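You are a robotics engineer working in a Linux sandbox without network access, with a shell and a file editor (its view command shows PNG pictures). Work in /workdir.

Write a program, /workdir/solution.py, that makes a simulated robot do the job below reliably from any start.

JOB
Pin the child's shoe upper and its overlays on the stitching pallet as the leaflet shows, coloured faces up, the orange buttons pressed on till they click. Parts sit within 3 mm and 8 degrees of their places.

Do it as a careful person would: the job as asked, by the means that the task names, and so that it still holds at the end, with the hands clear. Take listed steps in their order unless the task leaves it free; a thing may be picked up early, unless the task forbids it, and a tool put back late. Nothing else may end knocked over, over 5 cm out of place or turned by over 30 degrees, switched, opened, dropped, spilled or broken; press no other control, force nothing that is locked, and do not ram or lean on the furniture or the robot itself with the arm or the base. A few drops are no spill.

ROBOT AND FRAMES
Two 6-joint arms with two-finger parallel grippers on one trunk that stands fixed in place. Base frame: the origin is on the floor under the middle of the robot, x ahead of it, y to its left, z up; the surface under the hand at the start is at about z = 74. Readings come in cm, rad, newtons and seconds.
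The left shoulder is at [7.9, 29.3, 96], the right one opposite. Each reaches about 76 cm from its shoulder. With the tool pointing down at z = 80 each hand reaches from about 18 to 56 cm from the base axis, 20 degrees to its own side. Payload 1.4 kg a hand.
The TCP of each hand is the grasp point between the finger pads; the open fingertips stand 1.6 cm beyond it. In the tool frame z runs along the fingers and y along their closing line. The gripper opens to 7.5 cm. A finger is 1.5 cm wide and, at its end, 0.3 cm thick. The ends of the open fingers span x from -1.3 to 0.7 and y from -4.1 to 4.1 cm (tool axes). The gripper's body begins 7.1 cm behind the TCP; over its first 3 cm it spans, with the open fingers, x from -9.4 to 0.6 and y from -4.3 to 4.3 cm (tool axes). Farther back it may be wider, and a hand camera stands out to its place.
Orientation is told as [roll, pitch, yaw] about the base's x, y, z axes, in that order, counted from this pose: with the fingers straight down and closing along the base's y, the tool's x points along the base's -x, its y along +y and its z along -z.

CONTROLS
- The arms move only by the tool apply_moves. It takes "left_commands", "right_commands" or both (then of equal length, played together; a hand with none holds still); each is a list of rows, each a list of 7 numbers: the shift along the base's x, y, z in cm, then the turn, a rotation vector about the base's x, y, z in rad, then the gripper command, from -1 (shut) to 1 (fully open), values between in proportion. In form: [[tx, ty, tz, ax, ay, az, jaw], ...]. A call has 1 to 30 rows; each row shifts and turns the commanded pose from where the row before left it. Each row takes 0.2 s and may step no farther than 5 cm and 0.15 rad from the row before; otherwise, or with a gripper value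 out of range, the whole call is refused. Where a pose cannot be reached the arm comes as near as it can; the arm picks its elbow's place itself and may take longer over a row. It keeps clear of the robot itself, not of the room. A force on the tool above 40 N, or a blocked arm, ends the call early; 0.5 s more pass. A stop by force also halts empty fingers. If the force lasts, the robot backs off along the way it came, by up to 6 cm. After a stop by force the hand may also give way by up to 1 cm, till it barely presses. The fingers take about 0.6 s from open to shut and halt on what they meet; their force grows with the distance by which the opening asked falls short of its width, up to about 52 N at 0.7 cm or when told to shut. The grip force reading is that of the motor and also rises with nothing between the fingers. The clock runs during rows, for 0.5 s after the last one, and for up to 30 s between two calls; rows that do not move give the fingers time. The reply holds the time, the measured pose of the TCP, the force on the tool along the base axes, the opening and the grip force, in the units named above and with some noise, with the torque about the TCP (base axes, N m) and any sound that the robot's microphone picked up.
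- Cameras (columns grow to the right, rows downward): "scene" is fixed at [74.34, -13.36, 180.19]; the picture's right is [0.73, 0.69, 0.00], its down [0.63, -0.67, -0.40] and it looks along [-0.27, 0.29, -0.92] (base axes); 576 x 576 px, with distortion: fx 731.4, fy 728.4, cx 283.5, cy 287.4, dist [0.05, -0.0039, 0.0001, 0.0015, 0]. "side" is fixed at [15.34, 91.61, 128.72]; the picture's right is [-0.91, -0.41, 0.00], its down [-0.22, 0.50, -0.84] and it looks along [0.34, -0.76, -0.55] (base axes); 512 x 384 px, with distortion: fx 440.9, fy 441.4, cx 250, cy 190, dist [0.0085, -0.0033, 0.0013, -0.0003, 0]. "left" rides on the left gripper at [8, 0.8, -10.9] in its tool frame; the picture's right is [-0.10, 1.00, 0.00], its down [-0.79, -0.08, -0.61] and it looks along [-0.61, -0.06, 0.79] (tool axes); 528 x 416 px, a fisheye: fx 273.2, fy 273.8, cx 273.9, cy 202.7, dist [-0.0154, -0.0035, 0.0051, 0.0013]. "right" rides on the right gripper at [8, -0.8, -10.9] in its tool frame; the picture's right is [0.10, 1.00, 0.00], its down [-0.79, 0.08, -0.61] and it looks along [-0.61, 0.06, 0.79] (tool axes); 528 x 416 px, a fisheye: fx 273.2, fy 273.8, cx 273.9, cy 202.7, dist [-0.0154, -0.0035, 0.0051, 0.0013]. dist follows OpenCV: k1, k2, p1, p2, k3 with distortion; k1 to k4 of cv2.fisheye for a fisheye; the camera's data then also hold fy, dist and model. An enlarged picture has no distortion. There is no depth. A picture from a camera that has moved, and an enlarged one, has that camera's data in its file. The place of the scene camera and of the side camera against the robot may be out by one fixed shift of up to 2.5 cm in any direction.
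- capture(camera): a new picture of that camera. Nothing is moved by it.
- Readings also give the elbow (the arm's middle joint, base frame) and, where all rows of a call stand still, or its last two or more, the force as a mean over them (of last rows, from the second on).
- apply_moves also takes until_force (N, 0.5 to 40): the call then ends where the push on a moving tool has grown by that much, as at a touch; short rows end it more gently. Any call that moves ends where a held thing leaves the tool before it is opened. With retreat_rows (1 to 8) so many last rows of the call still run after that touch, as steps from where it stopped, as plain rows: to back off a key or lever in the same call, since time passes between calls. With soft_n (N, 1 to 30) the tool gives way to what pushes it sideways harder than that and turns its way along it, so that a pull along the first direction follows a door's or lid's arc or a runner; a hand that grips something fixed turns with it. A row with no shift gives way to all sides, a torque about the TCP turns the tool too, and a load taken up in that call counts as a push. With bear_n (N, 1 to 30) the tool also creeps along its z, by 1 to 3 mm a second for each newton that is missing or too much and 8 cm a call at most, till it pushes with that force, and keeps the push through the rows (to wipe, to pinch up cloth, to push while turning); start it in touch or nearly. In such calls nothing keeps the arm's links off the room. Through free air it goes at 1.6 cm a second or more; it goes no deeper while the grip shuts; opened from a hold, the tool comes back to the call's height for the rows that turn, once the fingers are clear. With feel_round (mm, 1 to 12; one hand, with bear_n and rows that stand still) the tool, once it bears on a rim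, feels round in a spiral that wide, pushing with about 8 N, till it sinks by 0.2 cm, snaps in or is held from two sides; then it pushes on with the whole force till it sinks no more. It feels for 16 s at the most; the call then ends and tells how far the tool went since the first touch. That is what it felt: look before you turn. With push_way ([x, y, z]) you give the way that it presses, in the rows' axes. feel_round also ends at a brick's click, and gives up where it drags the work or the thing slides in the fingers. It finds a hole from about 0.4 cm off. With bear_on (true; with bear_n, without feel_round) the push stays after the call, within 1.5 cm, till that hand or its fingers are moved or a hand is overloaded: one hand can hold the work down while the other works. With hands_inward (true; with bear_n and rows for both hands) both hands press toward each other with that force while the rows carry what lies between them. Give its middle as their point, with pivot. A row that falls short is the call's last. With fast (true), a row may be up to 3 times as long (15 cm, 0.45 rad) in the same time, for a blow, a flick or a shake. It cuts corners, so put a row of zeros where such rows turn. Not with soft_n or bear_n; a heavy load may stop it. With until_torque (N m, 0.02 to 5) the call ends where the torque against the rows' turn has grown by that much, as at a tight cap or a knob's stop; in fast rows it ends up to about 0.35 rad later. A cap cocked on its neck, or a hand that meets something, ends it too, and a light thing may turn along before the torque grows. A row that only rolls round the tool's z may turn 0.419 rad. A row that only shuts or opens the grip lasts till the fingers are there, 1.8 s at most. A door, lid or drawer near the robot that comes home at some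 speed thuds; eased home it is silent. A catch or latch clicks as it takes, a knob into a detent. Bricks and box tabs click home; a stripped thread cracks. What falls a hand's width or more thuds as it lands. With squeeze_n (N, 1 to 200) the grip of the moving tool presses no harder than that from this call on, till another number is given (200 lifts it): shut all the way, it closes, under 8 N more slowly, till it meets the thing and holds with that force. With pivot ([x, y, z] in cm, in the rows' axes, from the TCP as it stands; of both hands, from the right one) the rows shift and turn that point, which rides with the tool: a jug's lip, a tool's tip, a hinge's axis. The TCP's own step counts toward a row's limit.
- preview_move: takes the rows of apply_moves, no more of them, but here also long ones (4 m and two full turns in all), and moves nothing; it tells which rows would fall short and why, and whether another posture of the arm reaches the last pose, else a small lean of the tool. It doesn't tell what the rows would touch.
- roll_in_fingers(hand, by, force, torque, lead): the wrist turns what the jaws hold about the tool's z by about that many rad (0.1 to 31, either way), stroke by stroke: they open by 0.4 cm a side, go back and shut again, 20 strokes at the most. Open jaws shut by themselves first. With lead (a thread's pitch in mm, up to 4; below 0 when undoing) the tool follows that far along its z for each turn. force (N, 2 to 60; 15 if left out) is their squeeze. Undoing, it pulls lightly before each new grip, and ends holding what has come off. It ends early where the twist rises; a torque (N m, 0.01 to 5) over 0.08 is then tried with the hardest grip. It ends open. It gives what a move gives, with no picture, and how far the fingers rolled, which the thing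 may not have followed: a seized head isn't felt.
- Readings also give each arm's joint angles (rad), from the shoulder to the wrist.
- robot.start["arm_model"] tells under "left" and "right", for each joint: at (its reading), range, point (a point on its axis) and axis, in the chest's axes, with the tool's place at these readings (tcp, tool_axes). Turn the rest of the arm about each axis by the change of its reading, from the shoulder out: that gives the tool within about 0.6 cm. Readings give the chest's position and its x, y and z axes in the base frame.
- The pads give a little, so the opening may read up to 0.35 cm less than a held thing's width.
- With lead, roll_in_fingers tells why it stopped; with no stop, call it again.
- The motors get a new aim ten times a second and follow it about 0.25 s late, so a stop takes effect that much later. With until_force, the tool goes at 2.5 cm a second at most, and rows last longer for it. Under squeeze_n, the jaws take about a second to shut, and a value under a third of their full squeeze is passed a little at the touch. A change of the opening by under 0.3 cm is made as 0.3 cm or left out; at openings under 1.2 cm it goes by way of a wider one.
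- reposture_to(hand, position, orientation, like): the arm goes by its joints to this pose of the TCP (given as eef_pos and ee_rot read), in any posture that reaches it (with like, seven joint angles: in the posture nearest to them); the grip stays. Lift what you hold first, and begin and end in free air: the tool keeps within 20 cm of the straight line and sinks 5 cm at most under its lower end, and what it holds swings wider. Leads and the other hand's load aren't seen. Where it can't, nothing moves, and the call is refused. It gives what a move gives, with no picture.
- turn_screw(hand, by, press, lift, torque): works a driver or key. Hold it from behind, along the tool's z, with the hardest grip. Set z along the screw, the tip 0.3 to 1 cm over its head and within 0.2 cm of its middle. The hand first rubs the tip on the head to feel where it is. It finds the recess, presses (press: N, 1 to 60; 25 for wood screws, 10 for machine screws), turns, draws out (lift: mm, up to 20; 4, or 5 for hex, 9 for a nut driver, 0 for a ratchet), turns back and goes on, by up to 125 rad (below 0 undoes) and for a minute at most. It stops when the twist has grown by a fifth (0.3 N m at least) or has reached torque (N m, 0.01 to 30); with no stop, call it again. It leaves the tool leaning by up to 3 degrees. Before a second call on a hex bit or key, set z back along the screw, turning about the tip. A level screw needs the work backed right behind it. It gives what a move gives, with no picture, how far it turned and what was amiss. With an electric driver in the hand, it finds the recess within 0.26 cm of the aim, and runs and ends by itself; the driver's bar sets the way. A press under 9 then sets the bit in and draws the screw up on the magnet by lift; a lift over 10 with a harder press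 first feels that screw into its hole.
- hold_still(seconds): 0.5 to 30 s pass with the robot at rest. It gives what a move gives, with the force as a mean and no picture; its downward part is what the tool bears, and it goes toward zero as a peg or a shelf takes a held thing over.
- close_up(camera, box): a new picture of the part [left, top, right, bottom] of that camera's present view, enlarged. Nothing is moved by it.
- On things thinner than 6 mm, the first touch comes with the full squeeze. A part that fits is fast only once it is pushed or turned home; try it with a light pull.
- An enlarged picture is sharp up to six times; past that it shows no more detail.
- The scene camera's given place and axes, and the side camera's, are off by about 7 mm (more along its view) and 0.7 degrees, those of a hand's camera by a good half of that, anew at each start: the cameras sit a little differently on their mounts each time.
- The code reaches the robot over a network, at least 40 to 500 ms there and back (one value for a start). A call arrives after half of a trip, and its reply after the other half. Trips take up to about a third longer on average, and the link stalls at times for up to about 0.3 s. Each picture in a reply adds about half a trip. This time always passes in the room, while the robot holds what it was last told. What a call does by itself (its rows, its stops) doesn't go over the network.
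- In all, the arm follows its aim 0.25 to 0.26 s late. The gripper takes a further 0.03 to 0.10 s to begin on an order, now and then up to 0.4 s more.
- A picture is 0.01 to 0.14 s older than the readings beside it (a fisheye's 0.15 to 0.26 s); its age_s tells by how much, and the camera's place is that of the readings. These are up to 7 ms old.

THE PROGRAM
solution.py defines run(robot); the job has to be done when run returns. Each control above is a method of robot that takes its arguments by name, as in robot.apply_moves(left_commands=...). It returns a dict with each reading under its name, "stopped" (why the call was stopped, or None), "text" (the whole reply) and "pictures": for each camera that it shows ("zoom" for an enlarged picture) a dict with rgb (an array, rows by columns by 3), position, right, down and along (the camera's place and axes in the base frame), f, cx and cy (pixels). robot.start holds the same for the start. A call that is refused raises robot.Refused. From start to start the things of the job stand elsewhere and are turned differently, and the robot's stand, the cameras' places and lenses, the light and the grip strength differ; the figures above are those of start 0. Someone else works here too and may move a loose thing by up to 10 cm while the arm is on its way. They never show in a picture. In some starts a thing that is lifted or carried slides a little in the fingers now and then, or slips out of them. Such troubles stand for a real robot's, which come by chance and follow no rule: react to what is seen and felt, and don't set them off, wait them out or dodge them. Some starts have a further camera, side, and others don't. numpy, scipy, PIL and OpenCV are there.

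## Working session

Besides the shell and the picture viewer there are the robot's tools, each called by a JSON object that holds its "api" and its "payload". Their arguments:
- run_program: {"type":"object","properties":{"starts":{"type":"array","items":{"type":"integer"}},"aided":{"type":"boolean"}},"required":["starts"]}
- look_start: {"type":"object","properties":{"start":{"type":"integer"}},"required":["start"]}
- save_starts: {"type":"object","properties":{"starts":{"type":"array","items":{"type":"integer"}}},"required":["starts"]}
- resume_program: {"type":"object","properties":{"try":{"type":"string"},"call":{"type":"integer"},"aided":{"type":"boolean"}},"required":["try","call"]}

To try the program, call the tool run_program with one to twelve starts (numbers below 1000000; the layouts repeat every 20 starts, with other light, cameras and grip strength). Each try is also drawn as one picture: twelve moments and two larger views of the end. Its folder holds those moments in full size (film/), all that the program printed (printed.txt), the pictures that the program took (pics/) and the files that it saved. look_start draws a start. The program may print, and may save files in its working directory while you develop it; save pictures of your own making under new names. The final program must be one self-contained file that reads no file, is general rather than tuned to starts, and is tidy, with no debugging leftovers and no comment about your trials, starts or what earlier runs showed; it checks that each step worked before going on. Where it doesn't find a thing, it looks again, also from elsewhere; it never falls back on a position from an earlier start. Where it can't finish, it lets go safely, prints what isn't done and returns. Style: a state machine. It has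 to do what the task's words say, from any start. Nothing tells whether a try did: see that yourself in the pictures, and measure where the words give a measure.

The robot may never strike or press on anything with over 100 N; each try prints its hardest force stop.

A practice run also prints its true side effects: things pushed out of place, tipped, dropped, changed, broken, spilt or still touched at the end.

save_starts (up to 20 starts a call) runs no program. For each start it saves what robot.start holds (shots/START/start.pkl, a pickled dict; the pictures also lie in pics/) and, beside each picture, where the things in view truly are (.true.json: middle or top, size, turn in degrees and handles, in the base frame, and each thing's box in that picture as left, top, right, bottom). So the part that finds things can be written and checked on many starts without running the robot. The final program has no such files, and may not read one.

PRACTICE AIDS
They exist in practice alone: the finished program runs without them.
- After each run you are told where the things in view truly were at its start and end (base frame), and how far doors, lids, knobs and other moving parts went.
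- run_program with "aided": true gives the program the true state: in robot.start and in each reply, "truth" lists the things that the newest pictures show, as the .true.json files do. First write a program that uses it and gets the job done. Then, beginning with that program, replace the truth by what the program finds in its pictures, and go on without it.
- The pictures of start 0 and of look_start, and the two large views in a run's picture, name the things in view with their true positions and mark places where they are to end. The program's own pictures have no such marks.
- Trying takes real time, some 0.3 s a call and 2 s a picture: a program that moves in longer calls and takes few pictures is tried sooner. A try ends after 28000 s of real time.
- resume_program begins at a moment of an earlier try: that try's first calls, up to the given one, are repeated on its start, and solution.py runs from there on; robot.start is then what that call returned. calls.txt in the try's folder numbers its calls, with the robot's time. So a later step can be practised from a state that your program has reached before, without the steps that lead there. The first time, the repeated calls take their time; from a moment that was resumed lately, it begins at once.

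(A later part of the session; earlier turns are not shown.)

```bash
cd /workdir; cat src/job.py
```

```text
# ---------------------------------------------------------------- the job

BENCH, BENCH_SPAN = (47.0, 10.0), (28.0, 50.0)
TOP = {VAMP: 2.1, TOE_CAP: 1.85, EYESTAY: 1.85, PANEL: 1.85, BUTTON: 1.33}
LYING = [0.7, 0.7, 0.7, 0.035, 0.035, 0.1]
ASKEW = [0.7, 0.7, 0.7, 0.25, 0.25, 0.25]
FROM_AFAR = [0.5, 0.5, 0.3, 0.01, 0.01, 0.1]
NUDGES = [(0.0, 0.0), (0.0, 0.0), (-0.14, 0.0), (0.14, 0.0), (0.0, 0.13), (0.0, -0.13)]
ROUNDS, HARDEST_PRESS, SAG = 28, 18.0, 0.13


class Job:
    """A state machine: each state is a method that does one step, checks it and returns the next state."""

    def __init__(self, robot):
        self.robot = robot
        self.scene = Camera(robot, "scene")
        self.hands = [Hand(robot, side) for side in ("left", "right")]
        self.parked = set()
        self.todo = [(kind, seat) for kind, seats in STAGES for seat in seats]
        self.pinned = []
        self.pallet = self.hand = self.held = None

    def run(self, state):
        while state:
            say(state.__name__)
            try:
                state = state()
            except (Blocked, self.robot.Refused) as reason:
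                print(f"{state.__name__} was stopped: {reason}")
                say("STOPPED", reason)
                state = self.after_stop(state)

    def after_stop(self, state):
        if state in (self.finish, self.let_go):
            return None if state == self.finish else self.survey
        if not self.holding or state == self.set_down:
            return self.failed(self.let_go)
        if self.kind is BUTTON and self.hand.clicked and state != self.release:
            return self.release
        return self.set_down if state in (self.put_back, self.lay) else self.put_back

    def failed(self, state):
        """Makes the present hold less attractive for the next plan."""
        if self.hold:
            self.hold.cost += 1.0
        return state

    def tired(self):
        """Counts a round of work on the present part; tells whether there have been too many."""
        self.rounds += 1
        return self.rounds > ROUNDS

    @property
    def holding(self):
        return self.held is not None and self.hand.gap > 1.0

    @property
    def kind(self):
        return self.todo[0][0]

    @property
    def seats(self):
        return [seat for kind, seat in self.todo if kind is self.kind]

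    def park(self, hand):
        if hand not in self.parked:
            heading = math.copysign(1.45, hand.chain.base[1])
            spot = hand.chain.base + 27 * np.array([math.cos(heading), math.sin(heading), 0])
            hand.travel(pose(tool_turn(0.6 * heading, 0), (*spot[:2], TABLE + 23)), TABLE + 14, 4.5)
            self.parked.add(hand)

    def use(self, hand):
        for other in self.hands:
            if other is not hand:
                self.park(other)
        self.parked.discard(hand)
        self.hand = hand

    # ---- finding things

    def recognise(self, eye, wide, fit):
        """Checks a level fit of the present part in an enlarged picture, against tilted ones if it is poor."""
        marks, guess = self.kind.marks, fit.guess
        views = eye.sharpen(wide, fit, self.kind)
        if fit.share() < 0.8:
            level = [fit, Fit(views, marks, guess, fit.slack, 0.15)]
            starts = [guess @ pose(turn(r), p) for r in [(0, 0, 0), (0.25, 0, 0), (-0.25, 0, 0), (0, 0.25, 0), (0, -0.25, 0)]
                      for p in [(0, 0, 0), (0.8, 0, 0), (-0.8, 0, 0), (0, 0.8, 0), (0, -0.8, 0)]]
            tilted = sorted((Fit([wide], marks, T, ASKEW, 0.8) for T in starts), key=Fit.share)[-5:]
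            for rival in tilted:
                rival.refine(views, marks, 0.25)
            say("  rivals", np.array([f.share() for f in level + tilted]))
            fit = max(level + tilted, key=lambda f: f.share() + 0.08 * (f in level))
        return fit, views

    def spot(self, eye, wide, middle, span, wanted, shunned=()):
        """The places of parts of the present kind, not yet pinned, that a picture shows and an enlarged one confirms."""
        kind = self.kind
        tops = {TOP[kind]} if eye is self.scene else {kind.thick, max(TOP[kind], kind.thick + 1.4)}
        slack = FROM_AFAR if eye is self.scene else LYING
        tried = [self.pallet @ seat for done, seat in self.pinned if done is kind] + list(shunned)
        fits = [Fit([wide], kind.marks, inverse(eye.camera) @ T, slack, 0.7) for top in tops
                for T in search(wide, eye.camera, kind, (*middle, TABLE + top), span, wanted + len(tried) + 2)]
        places = []
        for fit in sorted(fits, key=Fit.share, reverse=True):
            if len(places) < wanted and fit.share() > 0.2 and not any(kind.covers(T, eye.camera @ fit.pose) for T in tried):
                fit, views = self.recognise(eye, wide, fit)
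                seen = button_pose(eye.camera, views, fit) if kind is BUTTON else fit.pose if fit.share() > 0.6 else None
                place = eye.camera @ (fit.pose if seen is None else seen)
                say(" spot", kind.name, place[:3, 3], "%.0f" % np.degrees(yaw_of(place)), "tilt %.0f" % np.degrees(tilt_of(place)), "%.2f" % fit.share(), fit=fit)
                settled = self.on_bench(place) if eye is self.scene else place
                if seen is not None and not any(kind.covers(T, place) for T in tried) and not (eye is self.scene and self.printed(settled)):
                    places.append(settled)
                tried.append(place)
        return places

    def printed(self, place):
        """Whether what looks like a button is far from both the bare table and the pallet, as the leaflet's are."""
        say("  away %.1f" % self.table.distance(place[:3, 3]), PALLET.covers(self.pallet, place))
        return self.kind is BUTTON and self.table.distance(place[:3, 3]) > 5.0 and not PALLET.covers(self.pallet, place)

    def on_bench(self, place):
        """A place seen from afar, moved along the line of sight to a height at which the part can lie."""
        middle, half = carry(place, self.kind.middle), self.kind.thick / 2
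        sight = middle - self.scene.camera[:3, 3]
        height = np.clip(middle[2], TABLE + half, TABLE + TOP[self.kind] + 0.8 - half)
        return rested(shifted(place, sight * (height - middle[2]) / sight[2]))

    def survey_pallet(self, wide):
        """Finds the pallet in the scene picture and lays the frame of the work by it."""
        slack = [1.0, 1.0, 2.0, 0.02, 0.02, 0.05]
        fit = max((Fit([wide], PALLET.marks, inverse(wide.place) @ T, slack, 1.0)
                   for T in search(wide, wide.place, PALLET, (*BENCH, TABLE + 1), BENCH_SPAN, 3)), key=Fit.share, default=None)
        if not fit:
            return False
        views = self.scene.sharpen(wide, fit, PALLET)
        sight = unit(fit.pose[:3, 3])
        fit = max((Fit(views, PALLET.marks, shifted(fit.pose, k * sight), slack, 0.2) for k in (0, -1, 1, -2, 2)), key=Fit.share)
        seen = fit.pose
        say(" scene pallet", (wide.place @ seen)[:3, 3], "%.2f" % fit.share(), fit=fit)
        if fit.share() < 0.5:
            return False
        if self.pallet is None:
            lines = [Fit(views[1:], [PRINTED_LINE], T, [0.2, 0.2, 0.2, 0.005, 0.005, 0.01], 0.3) for T in PALLET.alike(seen)]
            say(" lines", [round(f.share(), 2) for f in lines])
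            seen = max(lines, key=Fit.share).guess
        else:
            seen = PALLET.nearest_alike(seen, inverse(wide.place) @ self.pallet)
        self.pallet = flat_pose(*(wide.place @ seen)[:2, 3], TABLE + 1, yaw_of(wide.place @ seen))
        self.scene.camera = self.pallet @ inverse(seen)
        return True

    def see_pallet(self, views):
        """Measures the pallet with the working hand's camera; tells whether it was seen."""
        hand = self.hand
        marks = [PALLET.edge, PIN_TIPS, PINNED_VAMP if self.pinned else PRINTED_LINE]
        if self.holding and self.kind is BUTTON and self.seat is not None:
            views = views + self.pin_views(views[0])
        fit = measure_pallet(hand, views, self.pallet, marks)
        if fit:
            hand.anchor(fit.pose, self.pallet)
            self.pallet = hand.camera @ fit.pose
        return fit is not None

    def pin_views(self, wide):
        """Enlarged pictures of the nearest pins to the left and to the right of the held part."""
        hand = self.hand
        nearest = PIN_TIPS.points[np.argsort(np.linalg.norm(PINS - self.target[:2, 3], axis=1))]
        pins = carry(inverse(hand.camera) @ self.pallet, nearest)
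        pins = pins[wide.shows(wide.project(pins), 8)]
        left = carry(hand.mount, pins)[:, 1] < 0
        views = [hand.zoom(wide, pins[side][:3]) for side in (left, ~left) if side.any()]
        self.mask(views, inverse(hand.mount) @ self.held)
        return views

    def mask(self, views, seen):
        for view, rim in itertools.product(views, self.kind.rims):
            view.hide(carry(seen, rim), 0.08)

    def track(self, guess):
        """The present part near a guess, in the camera's frame, or None; and the pictures."""
        hand, kind = self.hand, self.kind
        wide, guess = hand.look(), inverse(hand.camera) @ guess
        fit, views = self.recognise(hand, wide, Fit([wide], kind.marks, guess, LYING, 0.5))
        say(" part", (hand.camera @ fit.pose)[:3, 3], "tilt", np.degrees((hand.camera @ fit.pose)[:2, 2]).round(1), "moved", hand.camera[:3, :3] @ (fit.pose - guess)[:3, 3], [fit.agreeing([m]) for m in kind.marks], fit=fit)
        if fit.share() < 0.5:
            return None, views
        seen = kind.nearest_alike(fit.pose, guess)
        self.mask(views, seen)
        return seen, views

    def see_held(self):
        """Measures how the part sits in the fingers; gives the pictures, or None if it is not seen there."""
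        hand = self.hand
        seen, views = self.track(hand.tool @ self.held) if self.holding else (None, None)
        if seen is None:
            return None
        self.held = hand.mount @ seen
        return views

    def overhang(self):
        """How far the finger tips reach below the held part."""
        return -self.kind.thick - self.hold.tips(inverse(self.held))[:, 2].min()

    def offsets(self, place):
        """How far each hole is beside its pin, and how high above the pin's tip."""
        holes = carry(inverse(self.pallet) @ place, self.kind.holes)
        miss = (holes - carry(self.target, self.kind.holes))[:, :2]
        say(" miss", miss[np.argmax(np.linalg.norm(miss, axis=1))], "mean", miss.mean(axis=0), "z", holes[:, 2].min().round(2), holes[:, 2].max().round(2))
        return miss, holes[:, 2] - PIN_HEIGHT

    def lies_on_seat(self):
        """Looks whether the present part lies flat on a seat, and ticks that seat off.

        The toe cap's outer edge merges with the vamp's, so it is measured less closely.
        """
        beside, above = (0.5, 0.75) if self.kind is TOE_CAP else (0.3, 0.45)
        seen, views = self.track(self.place)
        if seen is None or not self.see_pallet(views):
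            return False
        self.place = self.hand.camera @ seen
        local = inverse(self.pallet) @ self.place
        for seat in self.seats:
            off = carry(local, self.kind.holes) - carry(self.kind.nearest_alike(seat, local), self.kind.holes)
            say(" seat", off.mean(axis=0), "%.2f %.2f" % (np.linalg.norm(off[:, :2], axis=1).max(), off[:, 2].max()))
            if np.linalg.norm(off[:, :2], axis=1).max() < beside and off[:, 2].max() < above:
                self.tick_off(seat)
                return True
        return False

    def tick_off(self, seat):
        say("PINNED", self.kind.name)
        self.pinned.append((self.kind, seat))
        self.todo = [step for step in self.todo if step[1] is not seat]

    def over_pins(self, height, nudge=(0.0, 0.0)):
        """The tool pose that has the held part's holes this far above the pins' tips."""
        kind, tool = self.kind, inverse(self.held)
        seat = self.pallet @ shifted(self.target, (*nudge, PIN_HEIGHT + kind.thick + height - self.target[2, 3]))
        if kind is BUTTON:
            seat = kind.nearest_alike(seat, seat @ self.hold.tool @ self.held)
        if self.hand.room(seat @ self.tilt @ tool) < 0.6:
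            self.tilt = self.hold.tilts(seat[None], tool)[0][0]
        return seat @ self.tilt @ tool

    def in_sight(self, along, across):
        """A shift on the pallet, given along and across the camera's line of sight."""
        x, y = unit((inverse(self.pallet) @ self.hand.tool - inverse(self.pallet) @ self.hand.camera)[:2, 3])
        return np.array([along * x - across * y, along * y + across * x])

    # ---- states: looking and planning

    def begin_part(self):
        if not self.todo:
            return self.finish
        self.holds, self.hold = holds_of(self.hands, self.kind), None
        self.rounds, self.missed, self.deeper = 0, [], 0.0
        return self.survey

    def survey(self):
        if self.tired():
            return self.finish
        for hand in self.hands:
            self.park(hand)
        wide = self.scene.look()
        if not self.survey_pallet(wide):
            return self.survey
        border = carry(self.pallet, at_height(spread(1.13 * PALLET.outline, 1.0)[0], 0))
        self.table = BareTable(wide, self.scene.camera, TABLE, border)
        self.places = self.spot(self.scene, wide, BENCH, BENCH_SPAN, len(self.seats), self.missed)
        if not all(hand.anchored for hand in self.hands):
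            return self.study
        return self.plan if self.places else self.scan

    def look_from(self, hand, heading, radius, height, lean=0.1):
        self.use(hand)
        hand.jaw = 1.0
        spot = hand.chain.base + radius * np.array([math.cos(heading), math.sin(heading), 0])
        hand.travel(pose(tool_turn(heading, lean), (*spot[:2], TABLE + height)), TABLE + 14, 4.5)
        if not hand.calibrated:
            hand.calibrate(hand.look())
            say(" mount", hand.calibrated, hand.mount[:3, 3])
        return hand.look()

    def study(self):
        """Each hand measures its camera's mount on its fingers, and its readings on the pallet."""
        for hand in reversed(self.hands):
            if not hand.anchored:
                x, y = (self.pallet[:3, 3] - hand.chain.base)[:2]
                lean = np.interp(math.hypot(x, y), [48, 70], [0.1, 0.5])
                radius = min(math.hypot(x, y), 48) + 16 * lean - 2 - self.rounds % 8
                heading = math.atan2(y, x) + 0.08 * (self.rounds % 3 - 1)
                wide = self.look_from(hand, heading, radius, 12 + 10 * lean, lean)
                close = hand.zoom(wide, carry(inverse(hand.camera) @ self.pallet, PALLET.rims[0]))
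                if not (hand.calibrated and self.see_pallet([wide, close])):
                    return self.survey
                say(" bias", hand.bias, np.degrees(turn_vector(hand.level)))
        return self.plan if self.places else self.scan

    def scan(self):
        """Looks for the next part with the hands' cameras."""
        for hand in self.hands:
            for heading, radius in itertools.product((0.0, -0.5, 0.5), (44, 26)):
                wide = self.look_from(hand, heading * np.sign(hand.chain.base[1]), radius, 15)
                self.places = self.spot(hand, wide, carry(hand.tool, (0, 0, 15))[:2], 15, len(self.seats), self.missed)
                if self.places:
                    return self.plan
        self.missed = []
        self.rounds += ROUNDS // 4
        return self.survey

    def resting_spots(self):
        """Where the present part can be put down for a new grip, and what each hold costs there."""
        kind = self.kind
        if kind is VAMP:
            place = self.places[0]
            return np.array([turned_about(place, place[:3, 3], (0, 0, angle)) for angle in np.arange(0.3, 6.1, 0.15)]), 0.0
        spots = self.table.spots(kind, TABLE + kind.thick, self.pallet[:2, 3] * [1, 0.5] - [8, 0], 24)
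        clear = np.array([self.table.room(carry_all(spots, hold.fingers)) > 0.4 for hold in self.holds])
        return spots, np.where(clear, 1.5 / np.clip(self.table.room(carry_all(spots, kind.rims[0])), 0.25, 2.0), NEVER)

    def askew(self, place):
        return tilt_of(place) > (0.65 if self.kind is BUTTON else 0.15)

    def next_move(self):
        kind, flat = self.kind, [place for place in self.places if not self.askew(place)]
        if not flat and kind is BUTTON:
            return tipping_move(self.hands, self.places[0], self.pallet, self.table, self.resting_spots()[0])
        if not flat and kind is not VAMP:
            move = fetching_move(kind, self.holds, self.places[0], self.seats, self.pallet, *self.resting_spots())
            if move.cost < NEVER:
                return move
        task = kind, self.holds, flat or self.places, self.seats, self.pallet
        move = cheapest_move(*task)
        return move if move.cost < REGRIP + 4 else cheapest_move(*task, *self.resting_spots())

    def plan(self):
        if self.tired():
            return self.finish
        move = self.next_move()
        if move.cost >= NEVER:
            print(f"The {self.kind.name} or its place is out of reach.")
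            self.missed.append(move.place)
            self.rounds += ROUNDS // 7
            return self.survey
        say(" move", self.kind.name, move.hold.hand.name, "lean", move.hold.lean, "width", move.hold.width, "cost %.1f" % move.cost, move.place[:2, 3], "->", move.goal[:2, 3], move.seat is not None)
        _, self.place, self.hold, self.goal, self.seat = move
        self.target = inverse(self.pallet) @ self.goal
        return self.reach

    # ---- states: taking a part

    def reach(self):
        hand, kind = self.hold.hand, self.kind
        self.use(hand)
        hand.jaw = 1.0
        hand.travel(hand.eased(raised(self.place @ self.hold.tool, HOVER)), TABLE + 11, 4.5)
        found = self.spot(hand, hand.look(), self.place[:2, 3], 3.0, 1)
        if not found:
            self.missed.append(self.place)
            hand.anchored = False
            return self.failed(self.survey)
        planned, self.place = self.place, kind.nearest_alike(found[0], self.place)
        if kind is not BUTTON and PALLET.covers(self.pallet, self.place) and self.lies_on_seat():
            return self.begin_part
        before, now = self.hold.crowding(np.array([planned, self.place]), self.pallet)
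        if now > before or self.askew(inverse(planned) @ self.place) or hand.room(hand.eased(self.place @ self.hold.tool)) < 0.1:
            self.places = [self.place]
            return self.plan
        return self.straddle

    def straddle(self):
        """Brings the open fingers down on both sides of the part."""
        hand, hold = self.hand, self.hold
        hand.jaw = min(1.0, 2 * (hold.width + (1.0 if self.deeper > 0 else 1.5)) / OPEN - 1)
        spare = SAG if self.kind not in (VAMP, BUTTON) and self.place[2, 3] > TABLE + 1.0 else 0.0
        for step in range(5):
            hand.go(raised(hand.eased(self.place @ hold.tool), hold.dip + 0.7))
            lying = self.kind is BUTTON or tilt_of(self.place) < 0.07
            seen, _ = self.track(rested(self.place) if lying else self.place)
            if seen is None:
                break
            self.place = hand.camera @ seen
            off = hold.tips(hand.tool) - hold.tips(self.place @ hold.tool)
            say("  off", off.mean(axis=0), off[1] - off[0])
            if np.linalg.norm(off[:, :2], axis=1).max() < 0.25 + 0.05 * step and np.ptp(off[:, 2]) < 0.1 + 0.05 * step:
                hand.sink(off[:, 2].mean() + self.deeper - spare, pushes=2)
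                off = (hold.tips(hand.tool) - hold.tips(self.place @ hold.tool)).mean(axis=0)
                say(" at grip", off, hand.force)
                if abs(off @ hand.tool[:3, 1]) < 0.3 + 0.08 * step and off[2] < 0.6 + spare:
                    return self.pinch
                hand.rise(hold.dip)
        return self.failed(self.let_go)

    def pinch(self):
        """Shuts the fingers and checks the grip before the part is lifted."""
        hand = self.hand
        self.held, hand.clicked = inverse(hand.tool) @ self.place, False
        hand.open_to(0, squeeze=20)
        say(" gap", hand.gap, "width", self.hold.width)
        pinning = self.seat is not None
        if abs(hand.gap - self.hold.width) > 0.45 or pinning and not self.see_held():
            self.deeper = min(self.deeper + 0.12, 0.3)
            return self.failed(self.let_go)
        say(" overhang %.2f" % self.overhang())
        if pinning and self.overhang() > self.hold.overhang:
            self.deeper = max(self.deeper - 0.15, -0.3)
            return self.let_go
        return self.lift

    def lift(self):
        self.hand.rise(2.0)
        self.attempt, self.tilt = 0, np.eye(4)
        if not self.see_held() and not self.holding:
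            return self.failed(self.let_go)
        return self.lay if self.seat is None else self.bring

    def put_back(self):
        """Gives up this grip: the part goes onto the table or, failing that, back where it came from."""
        self.hand.rise(2.0)
        self.goal = self.place
        if self.kind is not VAMP and self.seat is not None:
            spots, awkward = self.resting_spots()
            costs = self.hold.strain(spots) + awkward[self.holds.index(self.hold)]
            if np.min(costs, initial=NEVER) < NEVER:
                self.goal = spots[np.argmin(costs)]
        return self.failed(self.lay)

    def lay(self):
        """Carries the part to where it is to be put down and taken anew."""
        hand = self.hand
        goal = self.goal @ inverse(self.held)
        hand.travel(hand.eased(raised(goal, 3.0)), goal[2, 3] + (3.0 if self.kind is VAMP else 5.2), 2.5)
        views = self.see_held()
        if views:
            self.see_pallet(views)
        if self.holding:
            hand.go(hand.eased(raised(self.goal @ inverse(self.held), 1.0)))
        return self.set_down

    def set_down(self):
        if self.holding:
            self.hand.feel_down((self.hand.tool @ self.held - self.goal)[2, 3] + (0.1 if self.kind is VAMP else 1.3))
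        say(" laid", (self.hand.tool @ self.held - self.goal)[:3, 3], self.hand.force)
        return self.let_go

    def let_go(self):
        """Opens the fingers where they are and lifts them clear."""
        if self.held is not None:
            self.held = None
            self.hand.open_to(max(self.hand.gap + 1.0, self.hold.width + 0.8))
        if self.hand:
            self.hand.rise(3.0)
        return self.survey

    # ---- states: pinning it

    def bring(self):
        goal = self.over_pins(2.0)
        self.hand.travel(goal, max(goal[2, 3] + 0.8, self.hand.tool[2, 3]), 2.5)
        return self.align

    def align(self):
        """Steers the holes over the pins by the hand's camera."""
        hand, nudge, blind = self.hand, self.in_sight(*NUDGES[self.attempt]), 0
        for step in range(10):
            views = self.see_held()
            if not self.holding:
                return self.let_go
            if not (views and self.see_pallet(views)):
                blind += 1
                if blind > 3:
                    break
                hand.go(self.over_pins(1.0 + 0.7 * blind, self.in_sight(*[(1.5, 0.0), (-1.0, 2.0), (-1.0, -2.0)][blind - 1])))
                continue
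            miss, heights = self.offsets(hand.tool @ self.held)
            if np.linalg.norm(miss - nudge, axis=1).max() < 0.075 + 0.01 * step and heights.min() < 0.55:
                return self.lower
            close = heights.min() < 1.4
            goal = self.over_pins(0.25 + np.ptp(heights) / 2 if close else 0.8, nudge)
            if hand.room(goal) < 0.0 or self.overhang() > self.hold.overhang + 0.1:
                break
            if close and apart(goal, hand.tool) < 2.0:
                hand.steer(goal, carry(self.held, self.kind.holes), 0.055)
            else:
                hand.travel(goal, goal[2, 3] + 2.0, 2.5)
        return self.put_back

    def lower(self):
        hand = self.hand
        hand.sink(self.offsets(hand.tool @ self.held)[1].mean() + 0.55)
        say(" force", hand.force)
        if self.kind is BUTTON and hand.clicked:
            return self.release
        views = self.see_held()
        if not self.holding:
            return self.release
        if views:
            self.see_pallet(views)
        miss, heights = self.offsets(hand.tool @ self.held)
        if heights.max() < -0.17 and np.linalg.norm(miss, axis=1).max() < (0.45 if heights.max() < -0.35 else 0.25):
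            return self.press if self.kind is BUTTON else self.release
        return self.lift_off

    def lift_off(self):
        self.hand.rise(1.3)
        self.attempt += 1
        return self.align if self.attempt < len(NUDGES) else self.put_back

    def press(self):
        """Pushes the button on, a little harder each time, till it is heard to click."""
        hand = self.hand
        hand.open_to(0, squeeze=200)
        pushed = 0.0
        while not hand.clicked and pushed < 4.5 and np.linalg.norm(hand.force) < HARDEST_PRESS and self.holding:
            hand.swing(-0.7, 0.35)
            pushed += 0.7
            say(" pressed", pushed, hand.tool[:3, 3], hand.force, hand.clicked)
        hand.swing(pushed, 0.7)
        say(" eased", hand.tool[:3, 3], hand.force)
        return self.release if hand.clicked or not self.holding else self.check_press

    def check_press(self):
        """A button that has not clicked is home only if it is seen to have got there."""
        views = self.see_held()
        if views and self.see_pallet(views):
            miss, heights = self.offsets(self.hand.tool @ self.held)
            self.hand.clicked = np.linalg.norm(miss) < 0.3 and heights[0] < LAYER - PIN_HEIGHT + 0.1
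        return self.release if self.hand.clicked else self.lift_off

    def release(self):
        """Lets the part slide down its pins and checks that it lies on its seat."""
        hand = self.hand
        self.held, self.place = None, self.pallet @ self.target
        hand.open_to(self.hold.width + 0.8)
        hand.rise(3.0)
        if self.kind is BUTTON and hand.clicked:
            self.tick_off(self.seat)
        elif self.kind is BUTTON or not self.lies_on_seat():
            return self.failed(self.survey)
        return self.begin_part

    def finish(self):
        for kind, _ in self.todo:
            print(f"Not done: the {kind.name} is not pinned.")
        for hand in self.hands:
            self.park(hand)


def run(robot):
    job = Job(robot)
    job.run(job.begin_part)
```

```bash
cd /workdir; cat src/kin.py src/shapes.py src/hand.py
```

```text
import collections
import copy
import itertools
import math

import cv2
import numpy as np
from scipy.ndimage import gaussian_filter1d
from scipy.spatial.transform import Rotation

UP = np.array([0.0, 0.0, 1.0])
TOOL_DOWN = np.diag([-1.0, 1.0, -1.0])


# ---------------------------------------------------------------- rigid poses

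def unit(v):
    return v / np.linalg.norm(v, axis=-1, keepdims=True)


def turn(vector):
    return cv2.Rodrigues(np.asarray(vector, float))[0]


def turn_vector(R):
    return Rotation.from_matrix(R).as_rotvec()


def pose(R=None, p=(0.0, 0.0, 0.0)):
    T = np.eye(4)
    if R is not None:
        T[:3, :3] = R
    T[:3, 3] = p
    return T


def flat_pose(x, y, z, yaw):
    return pose(turn([0, 0, yaw]), (x, y, z))


def inverse(T):
    return pose(T[:3, :3].T, -T[:3, :3].T @ T[:3, 3])


def carry(T, points):
    return np.asarray(points, float) @ T[:3, :3].T + T[:3, 3]


def carry_all(poses, points):
    return points @ np.swapaxes(poses[:, :3, :3], 1, 2) + poses[:, None, :3, 3]


def shifted(T, shift):
    return pose(p=shift) @ T


def raised(T, height):
    return shifted(T, (0.0, 0.0, height))


def turned_about(T, point, vector):
    R = turn(vector)
    return pose(R, point - R @ point) @ T


def apart(a, b):
    return np.linalg.norm((a - b)[:2, 3])


def yaw_of(T):
    return math.atan2(T[1, 0] - T[0, 1], T[0, 0] + T[1, 1])


def tilt_of(T):
    return math.acos(np.clip(T[2, 2], -1, 1))


def levelled(T):
    return flat_pose(*T[:3, 3], yaw_of(T))


def rested(T):
    """The pose with its z axis turned to the nearest of upright, level and upside down."""
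    tilt = tilt_of(T)
    return turned_about(T, T[:3, 3], unit(np.cross(UP, T[:3, 2]) + 1e-9) * (round(2 * tilt / math.pi) * math.pi / 2 - tilt))


def tool_turn(yaw, lean):
    """Tool axes with a level closing line, the fingers leaning towards the heading `yaw`."""
    return turn([0, 0, yaw]) @ turn([0, -lean, 0]) @ TOOL_DOWN


# ---------------------------------------------------------------- arm geometry

class Chain:
    """Closed-form inverse kinematics of one arm, built from the robot's own arm model."""

    def __init__(self, model, chest):
        joints = [0, 1, 3, 4, 5, 6]
        point = np.array(model["point"])[joints] + chest
        axis = np.array(model["axis"])[joints]
        self.limits = np.array(model["range"])[joints]
        home = pose(np.array(model["tool_axes"]).T, np.array(model["tcp"]) + chest)
        wrist = point[5] + axis[5] * ((point[4] - point[5]) @ axis[5])
        self.base = np.array([point[0][0], point[0][1], point[1][2]])
        self.offset = np.linalg.norm((point[1] - point[0])[:2])
        self.upper = np.linalg.norm(point[2] - point[1])
        self.lower = np.linalg.norm(point[3] - point[2])
        self.drop = np.linalg.norm(wrist - point[3])
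        self.wrist = carry(inverse(home), wrist)
        out = unit((wrist - self.base) * [1, 1, 0])
        side = np.cross(UP, out)
        self.signs = np.sign([axis[0] @ UP, axis[1] @ side, axis[2] @ side, axis[3] @ side,
                              axis[4] @ out, axis[5] @ home[:3, 2]])
        self.zero = np.array(model["at"])[joints] - self.signs * self._shape(home)[0]

    def _shape(self, T):
        x, y, z = np.moveaxis(T[..., :3, :3] @ self.wrist + T[..., :3, 3] - self.base, -1, 0)
        heading = np.arctan2(y, x)
        cos, sin = np.cos(heading)[..., None], np.sin(heading)[..., None]
        out, side, up = cos * T[..., 0, :3] + sin * T[..., 1, :3], cos * T[..., 1, :3] - sin * T[..., 0, :3], T[..., 2, :3]
        pitch = np.arctan2(-out[..., 2], -up[..., 2])
        hinge = np.cos(pitch)[..., None] * out - np.sin(pitch)[..., None] * up
        r = np.hypot(x, y) - self.offset + self.drop * np.sin(pitch)
        h = z + self.drop * np.cos(pitch)
        span = np.hypot(r, h)
        bend = np.arccos(np.clip((span ** 2 - self.upper ** 2 - self.lower ** 2) / (2 * self.upper * self.lower), -1, 1))
        upper = -np.arctan2(h, r) - np.arctan2(self.lower * np.sin(bend), self.upper + self.lower * np.cos(bend))
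        angles = [heading, upper, bend, pitch - upper - bend, np.arcsin(np.clip(side[..., 2], -1, 1)),
                  np.arctan2(hinge[..., 1], -hinge[..., 0])]
        return np.stack(angles, -1), self.upper + self.lower - span

    def solve(self, T):
        """Joint angles for a tool pose, and how many cm the arm could still stretch."""
        angles, spare = self._shape(T)
        return self.zero + self.signs * angles, spare

    def tool(self, q):
        """The tool pose at these joint angles."""
        heading, upper, bend, flex, side, roll = self.signs * (q - self.zero)
        pitch = upper + bend + flex
        r = self.offset + self.upper * math.cos(upper) + self.lower * math.cos(upper + bend) - self.drop * math.sin(pitch)
        h = -self.upper * math.sin(upper) - self.lower * math.sin(upper + bend) - self.drop * math.cos(pitch)
        swing = turn([0, 0, heading])
        R = swing @ turn([0, pitch, 0]) @ turn([side, 0, 0]) @ TOOL_DOWN @ turn([0, 0, roll])
        return pose(R, self.base + swing @ [r, 0, h] - R @ self.wrist)

    def margin(self, T):
        """Room left to the nearest limit, in cm of stretch or tenths of a radian."""
        q, spare = self.solve(T)
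        return np.minimum(spare, 10 * np.min(np.minimum(q - self.limits[:, 0], self.limits[:, 1] - q), axis=-1))


# ---------------------------------------------------------------- the things of the job (cm)
# A thing's frame lies in its top face. The toe of the pallet, the vamp and the toe cap points along -y.

ROUND = 12


def mirrored(half):
    return np.array(half + [(-x, y) for x, y in reversed(half)])


class Kind:
    """A sort of thing: its shape, how it shows in a picture and where it can be pinched.

    A grip is the middle between the fingers, the heading of their closing line, the width there and a cost.
    `tapered` grips are those on edges that are not parallel.
    """

    def __init__(self, name, outline, thick, tone, contrast, pitch, symmetry=1, holes=(), eyes=(), grips=(), tapered=(), edge=None):
        self.name, self.outline, self.thick, self.tone, self.contrast = name, np.array(outline), thick, tone, contrast
        self.pitch, self.symmetry, self.grips, self.tapered = pitch, symmetry, [*grips, *tapered], tapered
        self.holes, self.middle = at_height(np.reshape(holes, (-1, 2)), -thick), -UP * thick / 2
        self.radius = np.linalg.norm(self.outline, axis=1).max()
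        self.length = cv2.arcLength(np.float32(outline), True)
        grid = np.reshape(np.mgrid[-12:12:1.2, -12:12:1.2], (2, -1)).T
        self.inside = at_height([p for p in grid if cv2.pointPolygonTest(np.float32(outline), tuple(p), False) > 0], 0)
        self.edge = edge or Edge(outline, 0.0, thick, tone, self.length / 110, contrast)
        self.marks = [self.edge] + [Rim(centres, radius, 0.0) for centres, radius in eyes]
        self.rims = [at_height(spread(outline, 0.3)[0], z) for z in (0.0, -thick)]

    def covers(self, place, other):
        """Whether a thing of this kind at one place leaves no room for the middle of another."""
        point = (inverse(levelled(place)) @ other)[:2, 3]
        return cv2.pointPolygonTest(np.float32(self.outline), tuple(point), True) > -0.9

    def alike(self, place):
        """The poses in which the thing looks just as it does at this place."""
        return [place @ flat_pose(0, 0, 0, 2 * math.pi * k / self.symmetry) for k in range(self.symmetry)]

    def nearest_alike(self, place, like):
        turned = yaw_of(inverse(place) @ like)
        step = 2 * math.pi / self.symmetry
        return place @ flat_pose(0, 0, 0, turned if self.symmetry == ROUND else step * round(turned / step))


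PINS = np.array([(0.0, -7.19), (-4.715, -5.58), (4.715, -5.58), (-3.02, 0.345), (3.02, 0.345), (-2.595, 6.34),
                 (2.595, 6.34), (-5.48, 5.0), (5.48, 5.0), (-7.655, 4.69), (7.655, 4.69)])
PIN_HEIGHT, HOLE_RADIUS = 1.39, 0.26
TOE_HOLES, PANEL_HOLES = [(0.0, 0.0), (-4.715, 1.6), (4.715, 1.6)], [(0.0, -1.1), (0.0, 1.1)]
EYELETS = [(x, 0.0) for x in (-3.0, -1.5, 0.0, 1.5, 3.0)]

PALLET = Kind("pallet", mirrored([(11.78, -11.78), (11.78, 11.78)]), 1.0, green, 0.08, 0.5, symmetry=4)
VAMP = Kind(
    "vamp",
    np.vstack([(-0.76, 0.0), mirrored([
        (-1.335, 0.42), (-1.515, 1.14), (-1.405, 1.85), (-1.235, 2.5), (-0.73, 4.06), (-0.44, 5.24), (-0.33, 6.11),
        (-0.37, 6.77), (-0.61, 7.585), (-0.97, 8.235), (-1.365, 8.81), (-2.59, 9.52), (-3.22, 9.71), (-3.88, 9.76),
        (-4.635, 9.68), (-7.19, 9.13), (-9.58, 8.74), (-9.75, 8.63), (-9.81, 8.4), (-8.715, 3.67), (-7.835, -0.5),
        (-7.55, -1.64), (-7.02, -3.39), (-6.6, -4.62), (-6.03, -5.81), (-5.325, -6.855), (-4.415, -7.745),
        (-3.24, -8.385), (-1.955, -8.655), (-0.62, -8.74)])]),
    0.38, slate, 0.07, 0.4, holes=PINS,
    grips=[((4.55, 0.48), -12.5, 6.82, 0.0), ((-4.56, 0.32), 12.5, 6.76, 0.0)])
TOE_CAP = Kind(
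    "toe cap",
    mirrored([(0.62, -1.55), (1.95, -1.46), (3.23, -1.19), (4.4, -0.54), (5.31, 0.36), (6.01, 1.4), (6.58, 2.62),
              (7.08, 4.16), (7.05, 4.31), (6.92, 4.4), (6.05, 4.4), (5.94, 4.33), (5.62, 3.9), (5.15, 3.42),
              (4.62, 2.98), (4.04, 2.61), (3.55, 2.36), (2.9, 2.09), (2.05, 1.83), (1.3, 1.69), (0.4, 1.6)]),
    0.28, white, 0.08, 0.25, holes=TOE_HOLES, eyes=[(TOE_HOLES, HOLE_RADIUS)],
    grips=[((0.0, 0.03), 90.0, 3.17, 0.0), ((-2.0, 0.2), 79.0, 3.2, 0.3), ((2.0, 0.2), 101.0, 3.2, 0.3)],
    tapered=[((side * x, y), 90 + side * angle, width, cost) for side in (-1, 1) for x, y, angle, width, cost in
             [(3.8, 0.8, 23.0, 3.15, 1.0), (5.0, 1.7, 33.0, 2.65, 2.5), (5.75, 2.6, 43.0, 2.1, 3.5), (6.0, 3.2, 68.0, 1.9, 4.5)]])
EYESTAY = Kind(
    "eyestay",
    mirrored([(3.5, -0.9), (3.73, -0.86), (3.92, -0.73), (4.05, -0.53), (4.1, -0.3), (4.1, 0.3), (4.05, 0.53),
              (3.92, 0.73), (3.73, 0.86), (3.5, 0.9)]),
    0.28, red, 0.15, 0.2, symmetry=2, holes=EYELETS[::4], eyes=[(EYELETS, 0.44)],
    grips=[((0.0, 0.0), 90.0, 1.8, 0.0), ((-1.5, 0.0), 90.0, 1.8, 1.5), ((1.5, 0.0), 90.0, 1.8, 1.5)])
PANEL = Kind(
    "side panel",
    mirrored([(1.1, -2.1), (1.27, -2.06), (1.4, -1.97), (1.49, -1.82), (2.54, 1.56), (2.55, 1.78), (2.45, 1.99),
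              (2.29, 2.08), (2.15, 2.1)]),
    0.28, blue, 0.15, 0.2, holes=PANEL_HOLES, eyes=[(PANEL_HOLES, HOLE_RADIUS)],
    grips=[((0.0, 0.0), 90.0, 4.2, 0.0)], tapered=[((0.0, 1.67), 0.0, 5.1, 4.0)])
BUTTON = Kind("button", ring((0, 0), 1.0, 48), 1.33, orange, 0.2, 0.2, symmetry=ROUND, holes=[(0.0, 0.0)],
              grips=[((0.0, 0.0), angle, 2.0, 0.0) for angle in range(0, 180, 15)], edge=Drum(0.996, 1.33, 0.15, orange, 0.2))

PRINTED_LINE = Line(VAMP.outline, 0.0, 0.4, 0.12)
PIN_TIPS = Tips(at_height(PINS, PIN_HEIGHT), 0.1)
PINNED_VAMP = LooseEdge(VAMP.outline, VAMP.thick, VAMP.thick, slate, 0.6, VAMP.contrast, sigma=0.8)


def button_pose(camera, views, fit):
    """The pose of a button that may also lie on its side or upside down, or None if the thing fitted is no button."""
    def score(rival):
        place = camera @ rival.pose
        return rival.share() - 0.12 * (tilt_of(inverse(place) @ rested(place)) > 0.15)

    def colours(radius, z):
        return views[-1].colours(views[-1].project(carry(fit.pose, at_height(ring((0, 0), radius), z)))[None])

    if score(fit) < 0.8:
        middle = carry(camera @ fit.pose, BUTTON.middle)
        sides = [flat_pose(*middle, k * math.pi / 6) @ pose(turn([math.pi / 2, 0, 0])) @ pose(p=-BUTTON.middle) for k in range(12)]
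        slack = [0.7, 0.7, 0.7, 0.03, 0.3, 0.03]
        fit = max([fit] + [Fit(views, BUTTON.marks, inverse(camera) @ T, slack, 0.5, BUTTON.middle) for T in sides], key=score)
    say("  button %.2f blue %.2f" % (score(fit), np.median(logs(colours(0.5, BUTTON.middle[2]))[2])), "axis", (camera @ fit.pose)[:3, 2], fit=fit)
    if score(fit) < 0.68 or np.median(logs(colours(0.5, BUTTON.middle[2]))[2]) > -0.28:
        return None
    facing = unit(inverse(fit.pose)[:3, 3] - BUTTON.middle)[2]
    centre, around = (colours(radius, -BUTTON.thick * (facing < 0))[..., 0] for radius in (0.13, 0.55))
    hole = np.percentile(centre, 25) < 0.7 * np.median(around)
    if abs(facing) > 0.3 and hole != (facing < 0):
        return fit.pose @ turned_about(np.eye(4), BUTTON.middle, (0, math.pi, 0))
    return fit.pose


def measure_pallet(eye, views, place, marks):
    """The pallet's fit, or None: it is looked for at `place`, then along the line of sight, then by its outline.

    `marks` begin with the outline.
    """
    guess = inverse(eye.camera) @ place
    near = np.clip(carry(inverse(place), eye.tool[:3, 3]) * [1, 1, 0], -8, 8)
    sight = unit((carry(place, near) - eye.camera[:3, 3]) * [1, 1, 0]) @ eye.camera[:3, :3]

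    def along_sight(starts, shifts):
        return [Fit(views, marks, shifted(T, k * sight), [0.3] * 3 + [0.02] * 3, 0.35, near) for T in starts for k in shifts]

    def by_outline(starts):
        fits = [Fit(views, marks[:1], inverse(eye.camera) @ T, [1.0] * 3 + [0.05] * 3, 1.2) for T in starts]
        return [PALLET.nearest_alike(fit.pose, guess) for fit in sorted(fits, key=Fit.share)[-2:]]

    def sound(fit, least):
        inner, visible = fit.agreeing(marks[1:])
        return fit.share(marks[:1]) > least + 0.2 and inner >= least * (visible - 6) and fit.doubt(near) < 0.045

    best = max(along_sight([guess], (0, -0.55, 0.55, -1.1, 1.1)), key=Fit.merit)
    if not sound(best, 0.55):
        best = max([best] + along_sight([guess] + by_outline([place]), np.arange(-3, 3.1, 0.6)), key=Fit.merit)
    if not sound(best, 0.4):
        found = by_outline(search(views[0], eye.camera, PALLET, place[:3, 3], 14, 4))
        best = max([best] + along_sight(found, (0, -0.55, 0.55)), key=Fit.merit)
    say(" pallet", (eye.camera @ best.pose)[:3, 3], [best.agreeing([m]) for m in marks], "doubt %.3f" % best.doubt(near), sound(best, 0.35), fit=best)
    return best if sound(best, 0.35) else None


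# ---------------------------------------------------------------- one arm with its gripper and camera

OPEN = 7.5
FINGER_CORNER = np.array([0.65, 0.0, 1.6])
FINGER_FACE = pose(np.array([[0.0, 0, 1], [1, 0, 0], [0, 1, 0]]), (0.65, 0, 0))
RUN_UP = np.array([0.012, 0.034, 0.034, -0.055, 0.012, 0.016])
SWING = np.array([0, 1, 0, -1, 0, 0])
BULK, BULK_RADII = np.array([(8.0, 0, -10.9), (0, 0, -9.0), (-9.4, 0, -9.0)]), np.array([2.9, 6.3, 6.3])
TRUNK_FRONT, TRUNK_SIDE = 15.7, 46.0


def finger_marks(gap):
    marks = []
    for line, step in (([(1.38, -2.7), (0.843, -1.38)], 0.1), ([(0.75, -1.1), (0.323, 1.4)], 0.1),
                       ([(0.2, 1.6), (0.08, 1.6)], 0.03)):
        line = np.array(line) + [gap / 2, 0]
        marks += [Edge(side, 0, 0, dark, step, 0.08, closed=False) for side in (line, (line * [-1, 1])[::-1])]
    return marks


def gripper_solids(gap):
    """The gripper's body and convex slices of both fingers, as corners in the tool's frame."""
    z = np.array([1.6, 0.2, -1.2, -2.7, -4.2, -5.7, -7.2])
    outer = gap / 2 + np.interp(-z, [-1.6, 1.2, 2.7, 7.2], [0.3, 0.77, 1.38, 3.5])
    far = -0.55 - 0.9 * (1.6 - z)
    cuts = np.array([[(0.65, o, h), (0.65, gap / 2, h), (f, gap / 2, h)] for h, o, f in zip(z, outer, far)])
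    body = np.array(list(itertools.product((0.6, -9.4), (-5.2, 5.2), (-6.0, -10.0))))
    return [body] + [np.vstack(cuts[k:k + 2]) * [1, side, 1] for k in range(len(z) - 1) for side in (-1, 1)]


class Blocked(Exception):
    """A move was stopped or fell short."""


class Hand(Camera):
    """Moves are given as true tool poses; the readings' tilt and shift and the joints' friction are allowed for."""

    def __init__(self, robot, side):
        super().__init__(robot, side)
        self.chain = Chain(robot.start["arm_model"][side], np.array(robot.start["chest position"]))
        self.clicked = False
        self.note(robot.start)
        self.aim, self.jaw, self.lags = self.read, 1.0, [np.zeros(6)]
        self.level, self.bias = np.eye(3), np.zeros(3)
        self.field = View(robot.start["pictures"][side])
        self.mount = inverse(self.read) @ self.field.place
        for corners in gripper_solids(2.0):
            self.field.hide_solid(carry(inverse(self.mount), corners), 0.4)
        self.calibrated = self.anchored = False

    def note(self, reply):
        self.read = pose(Rotation.from_euler("xyz", reply[self.name + "_ee_rot"]).as_matrix() @ TOOL_DOWN,
                         reply[self.name + "_eef_pos"])
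        self.gap, self.force = reply[self.name + "_finger_gap"], reply[self.name + "_force"]
        self.clicked |= any(sound in str(reply.get("heard")) for sound in ("snap", "click"))

    @property
    def tool(self):
        return pose(self.level @ self.read[:3, :3], self.read[:3, 3] - self.bias)

    @property
    def camera(self):
        return self.tool @ self.mount

    def as_read(self, T):
        T = T.copy()
        T[..., :3, :3] = self.level.T @ T[..., :3, :3]
        T[..., :3, 3] += self.bias
        return T

    def joints(self, T):
        return self.chain.solve(T)[0]

    def room(self, T):
        return self.chain.margin(self.as_read(T))

    def clearance(self, tools):
        """For each low tool pose, how far the hand and its camera stay from the trunk."""
        x, y, _ = np.moveaxis(carry_all(self.as_read(tools), BULK), -1, 0)
        return (np.maximum(x - TRUNK_FRONT, np.abs(y) - TRUNK_SIDE) - BULK_RADII).min(axis=-1)

    # ---- moving

    def play(self, poses, **options):
        """Takes the commanded pose through `poses`, a row each; tells whether all were within reach."""
        rows = [[*map(float, b[:3, 3] - a[:3, 3]), *map(float, turn_vector(b[:3, :3] @ a[:3, :3].T)), self.jaw]
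                for a, b in zip([self.aim] + poses, poses)]
        for first in range(0, len(rows), 30):
            reply = self.robot.apply_moves(**{self.name + "_commands": rows[first:first + 30]}, **options)
            self.note(reply)
            if reply["stopped"] or "out of reach" in reply["text"]:
                say("SHORT", [l for l in reply["text"].split("\n") if "out of reach" in l])
                self.aim = self.read
                if reply["stopped"] or np.linalg.norm((poses[-1] - self.read)[:3, 3]) > 2.0:
                    raise Blocked(reply["stopped"] or "the pose is out of reach")
                return False
        self.aim = poses[-1]
        return True

    def settle(self):
        """Waits till the arm has stopped swaying."""
        for _ in range(5):
            before = self.read
            self.note(self.robot.hold_still(seconds=0.5))
            if np.linalg.norm((self.read - before)[:3, 3]) < 0.03:
                return

    def between(self, a, b, pace):
        """Poses from a to b that swing with the joints, at a steadily changing height."""
        qa, qb = self.joints(a), self.joints(b)
        length = np.linalg.norm(b[:3, 3] - a[:3, 3])
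        for count in itertools.count(max(1, math.ceil(length / pace))):
            poses = [self.chain.tool(qa + (qb - qa) * k / count) for k in range(1, count)] + [b]
            for k, T in enumerate(poses[:-1], 1):
                T[2, 3] = a[2, 3] + (b[2, 3] - a[2, 3]) * k / count
            steps = [inverse(p) @ q for p, q in zip([a] + poses, poses)]
            if all(np.linalg.norm(s[:3, 3]) < 4.8 and np.linalg.norm(turn_vector(s[:3, :3])) < 0.14 for s in steps):
                return poses

    def through(self, stops, pace):
        return [T for a, b in zip([self.aim] + stops, stops) for T in self.between(a, b, pace)]

    def go(self, goal, via=(), pace=3.5):
        """A move through free air. It ends with the same short run-up every time, so that each joint
        stops on the same side of its friction and of its play, and notes how far the joints then trail."""
        again = np.linalg.norm((goal - self.tool)[:3, 3]) < 2.0
        end = self.joints(self.as_read(goal)) + np.mean(self.lags, axis=0)
        run_up = [self.chain.tool(end - self.chain.signs * RUN_UP * part) for part in (1, 1, 0.65, 0.35, 0.15, 0.04, 0)]
        reached = self.play(self.through([self.as_read(T) for T in via] + run_up[:1], pace) + run_up[1:])
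        self.settle()
        if reached:
            self.lags = (self.lags[-3:] if again else []) + [end - self.joints(self.read)]

    def steer(self, goal, points, within):
        """Repeats a move till the readings put these points of the tool's frame where the goal has them."""
        for again in range(5):
            self.go(goal)
            off = carry(self.tool, points) - carry(goal, points)
            say("  steer", off.mean(axis=0), "%.2f" % np.linalg.norm(off[:, :2], axis=1).max())
            if np.linalg.norm(off[:, :2], axis=1).max() < within * (1 + 0.2 * again) and np.abs(off[:, 2]).max() < 0.25:
                return

    def swing(self, height, pace):
        """Shifts the commanded pose up or down with the elbow at rest, so that its friction plays no part."""
        q, way = self.joints(self.aim), self.chain.signs * SWING
        rate = (self.chain.tool(q + 0.01 * way) - self.chain.tool(q))[2, 3] / 0.01
        self.play(self.through([self.chain.tool(q + way * height / rate)], pace))
        self.settle()

    def sink(self, depth, pushes=1):
        """Goes on down from where `go` ended, into touch if need be."""
        goal = self.read[2, 3] - depth
        for _ in range(pushes):
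            if self.read[2, 3] > goal + 0.15:
                self.swing(goal - self.read[2, 3], 0.25)

    def feel_down(self, depth):
        """Goes down in short steps till the tool stops following, by about `depth` at the most."""
        floor, before = self.read[2, 3] - depth, math.inf
        while floor + 0.1 < self.read[2, 3] < before - 0.2:
            before = self.read[2, 3]
            self.swing(-0.45, 0.25)

    def rise(self, height):
        goal = self.read[2, 3] + height
        for _ in range(3):
            if self.read[2, 3] < goal - 0.3:
                self.swing(goal + 0.5 - min(self.read[2, 3], self.aim[2, 3]), 0.8)

    def travel(self, goal, height, pace=3.5):
        """Up to `height`, across, and down to the goal."""
        here = self.tool
        far = apart(goal, here) > 2 or np.linalg.norm(turn_vector(goal[:3, :3] @ here[:3, :3].T)) > 0.3
        self.go(goal, [self.eased(raised(T, height - T[2, 3]), most=0.3) for T in (here, goal) if far and T[2, 3] < height - 0.5], pace)

    def eased(self, T, most=0.08):
        """The pose, leant outwards by no more than `most` radians if the arm falls short of it."""
        axis = unit(np.cross(T[:3, 3] - self.chain.base, UP))
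        options = [turned_about(T, T[:3, 3], axis * angle) for angle in np.arange(0, most + 0.001, 0.005)]
        return options[np.argmax(np.minimum(self.room(np.array(options)), 0.35))]

    def open_to(self, gap, squeeze=None):
        self.jaw = float(np.clip(2 * gap / OPEN - 1, -1, 1))
        self.play([self.aim], **({"squeeze_n": squeeze} if squeeze else {}))

    # ---- looking

    def view(self, reply):
        view = super().view(reply)
        view.bare = view.copy()
        for corners in gripper_solids(self.gap):
            view.hide_solid(carry(inverse(self.mount), corners), 0.06 if self.calibrated else 0.5)
        return view

    def sees(self, tools, points):
        """For each tool pose, how many of the points the camera has in sight beside nearly shut fingers."""
        return self.field.shows(self.field.project(carry_all(np.linalg.inv(tools @ self.mount), points)), 15).sum(axis=-1)

    def calibrate(self, wide):
        """Finds how the camera sits on the hand from the outline of the open fingers."""
        marks, guess = finger_marks(self.gap), inverse(self.mount) @ FINGER_FACE
        slack = [1.0, 1.0, 1.0, 0.002, 0.002, 0.002]
        fit = max((Fit([wide.bare], marks, guess @ pose(p=shift), slack, 0.7)
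                   for shift in itertools.product((-0.8, 0, 0.8), (-0.8, 0.8), (-0.8, 0.8))), key=Fit.share)
        close = self.zoom(wide, carry(fit.pose, np.vstack([m.points for m in marks])))
        fit.refine([wide.bare, close.bare], marks, 0.1)
        if fit.share() > 0.8:
            self.mount, self.calibrated = FINGER_FACE @ inverse(fit.pose), True

    def anchor(self, seen, place):
        """Corrects the readings by a level thing at a known place, which the camera sees at the pose `seen`.

        A large difference in plan is taken to mean that the thing has been moved.
        """
        self.level = turn(np.cross((self.camera @ seen)[:3, 2], UP)) @ self.level
        twist = yaw_of(place @ inverse(self.camera @ seen))
        if not self.anchored and abs(twist) < 0.15:
            self.level = turn([0, 0, twist]) @ self.level
        off = (self.camera @ seen - place)[:3, 3]
        unmoved = np.linalg.norm(off[:2]) < 2.5 if self.anchored else np.linalg.norm((self.bias + off)[:2]) < 6.5
        self.bias = self.bias + off * (1 if unmoved else UP)
        self.anchored = True
```

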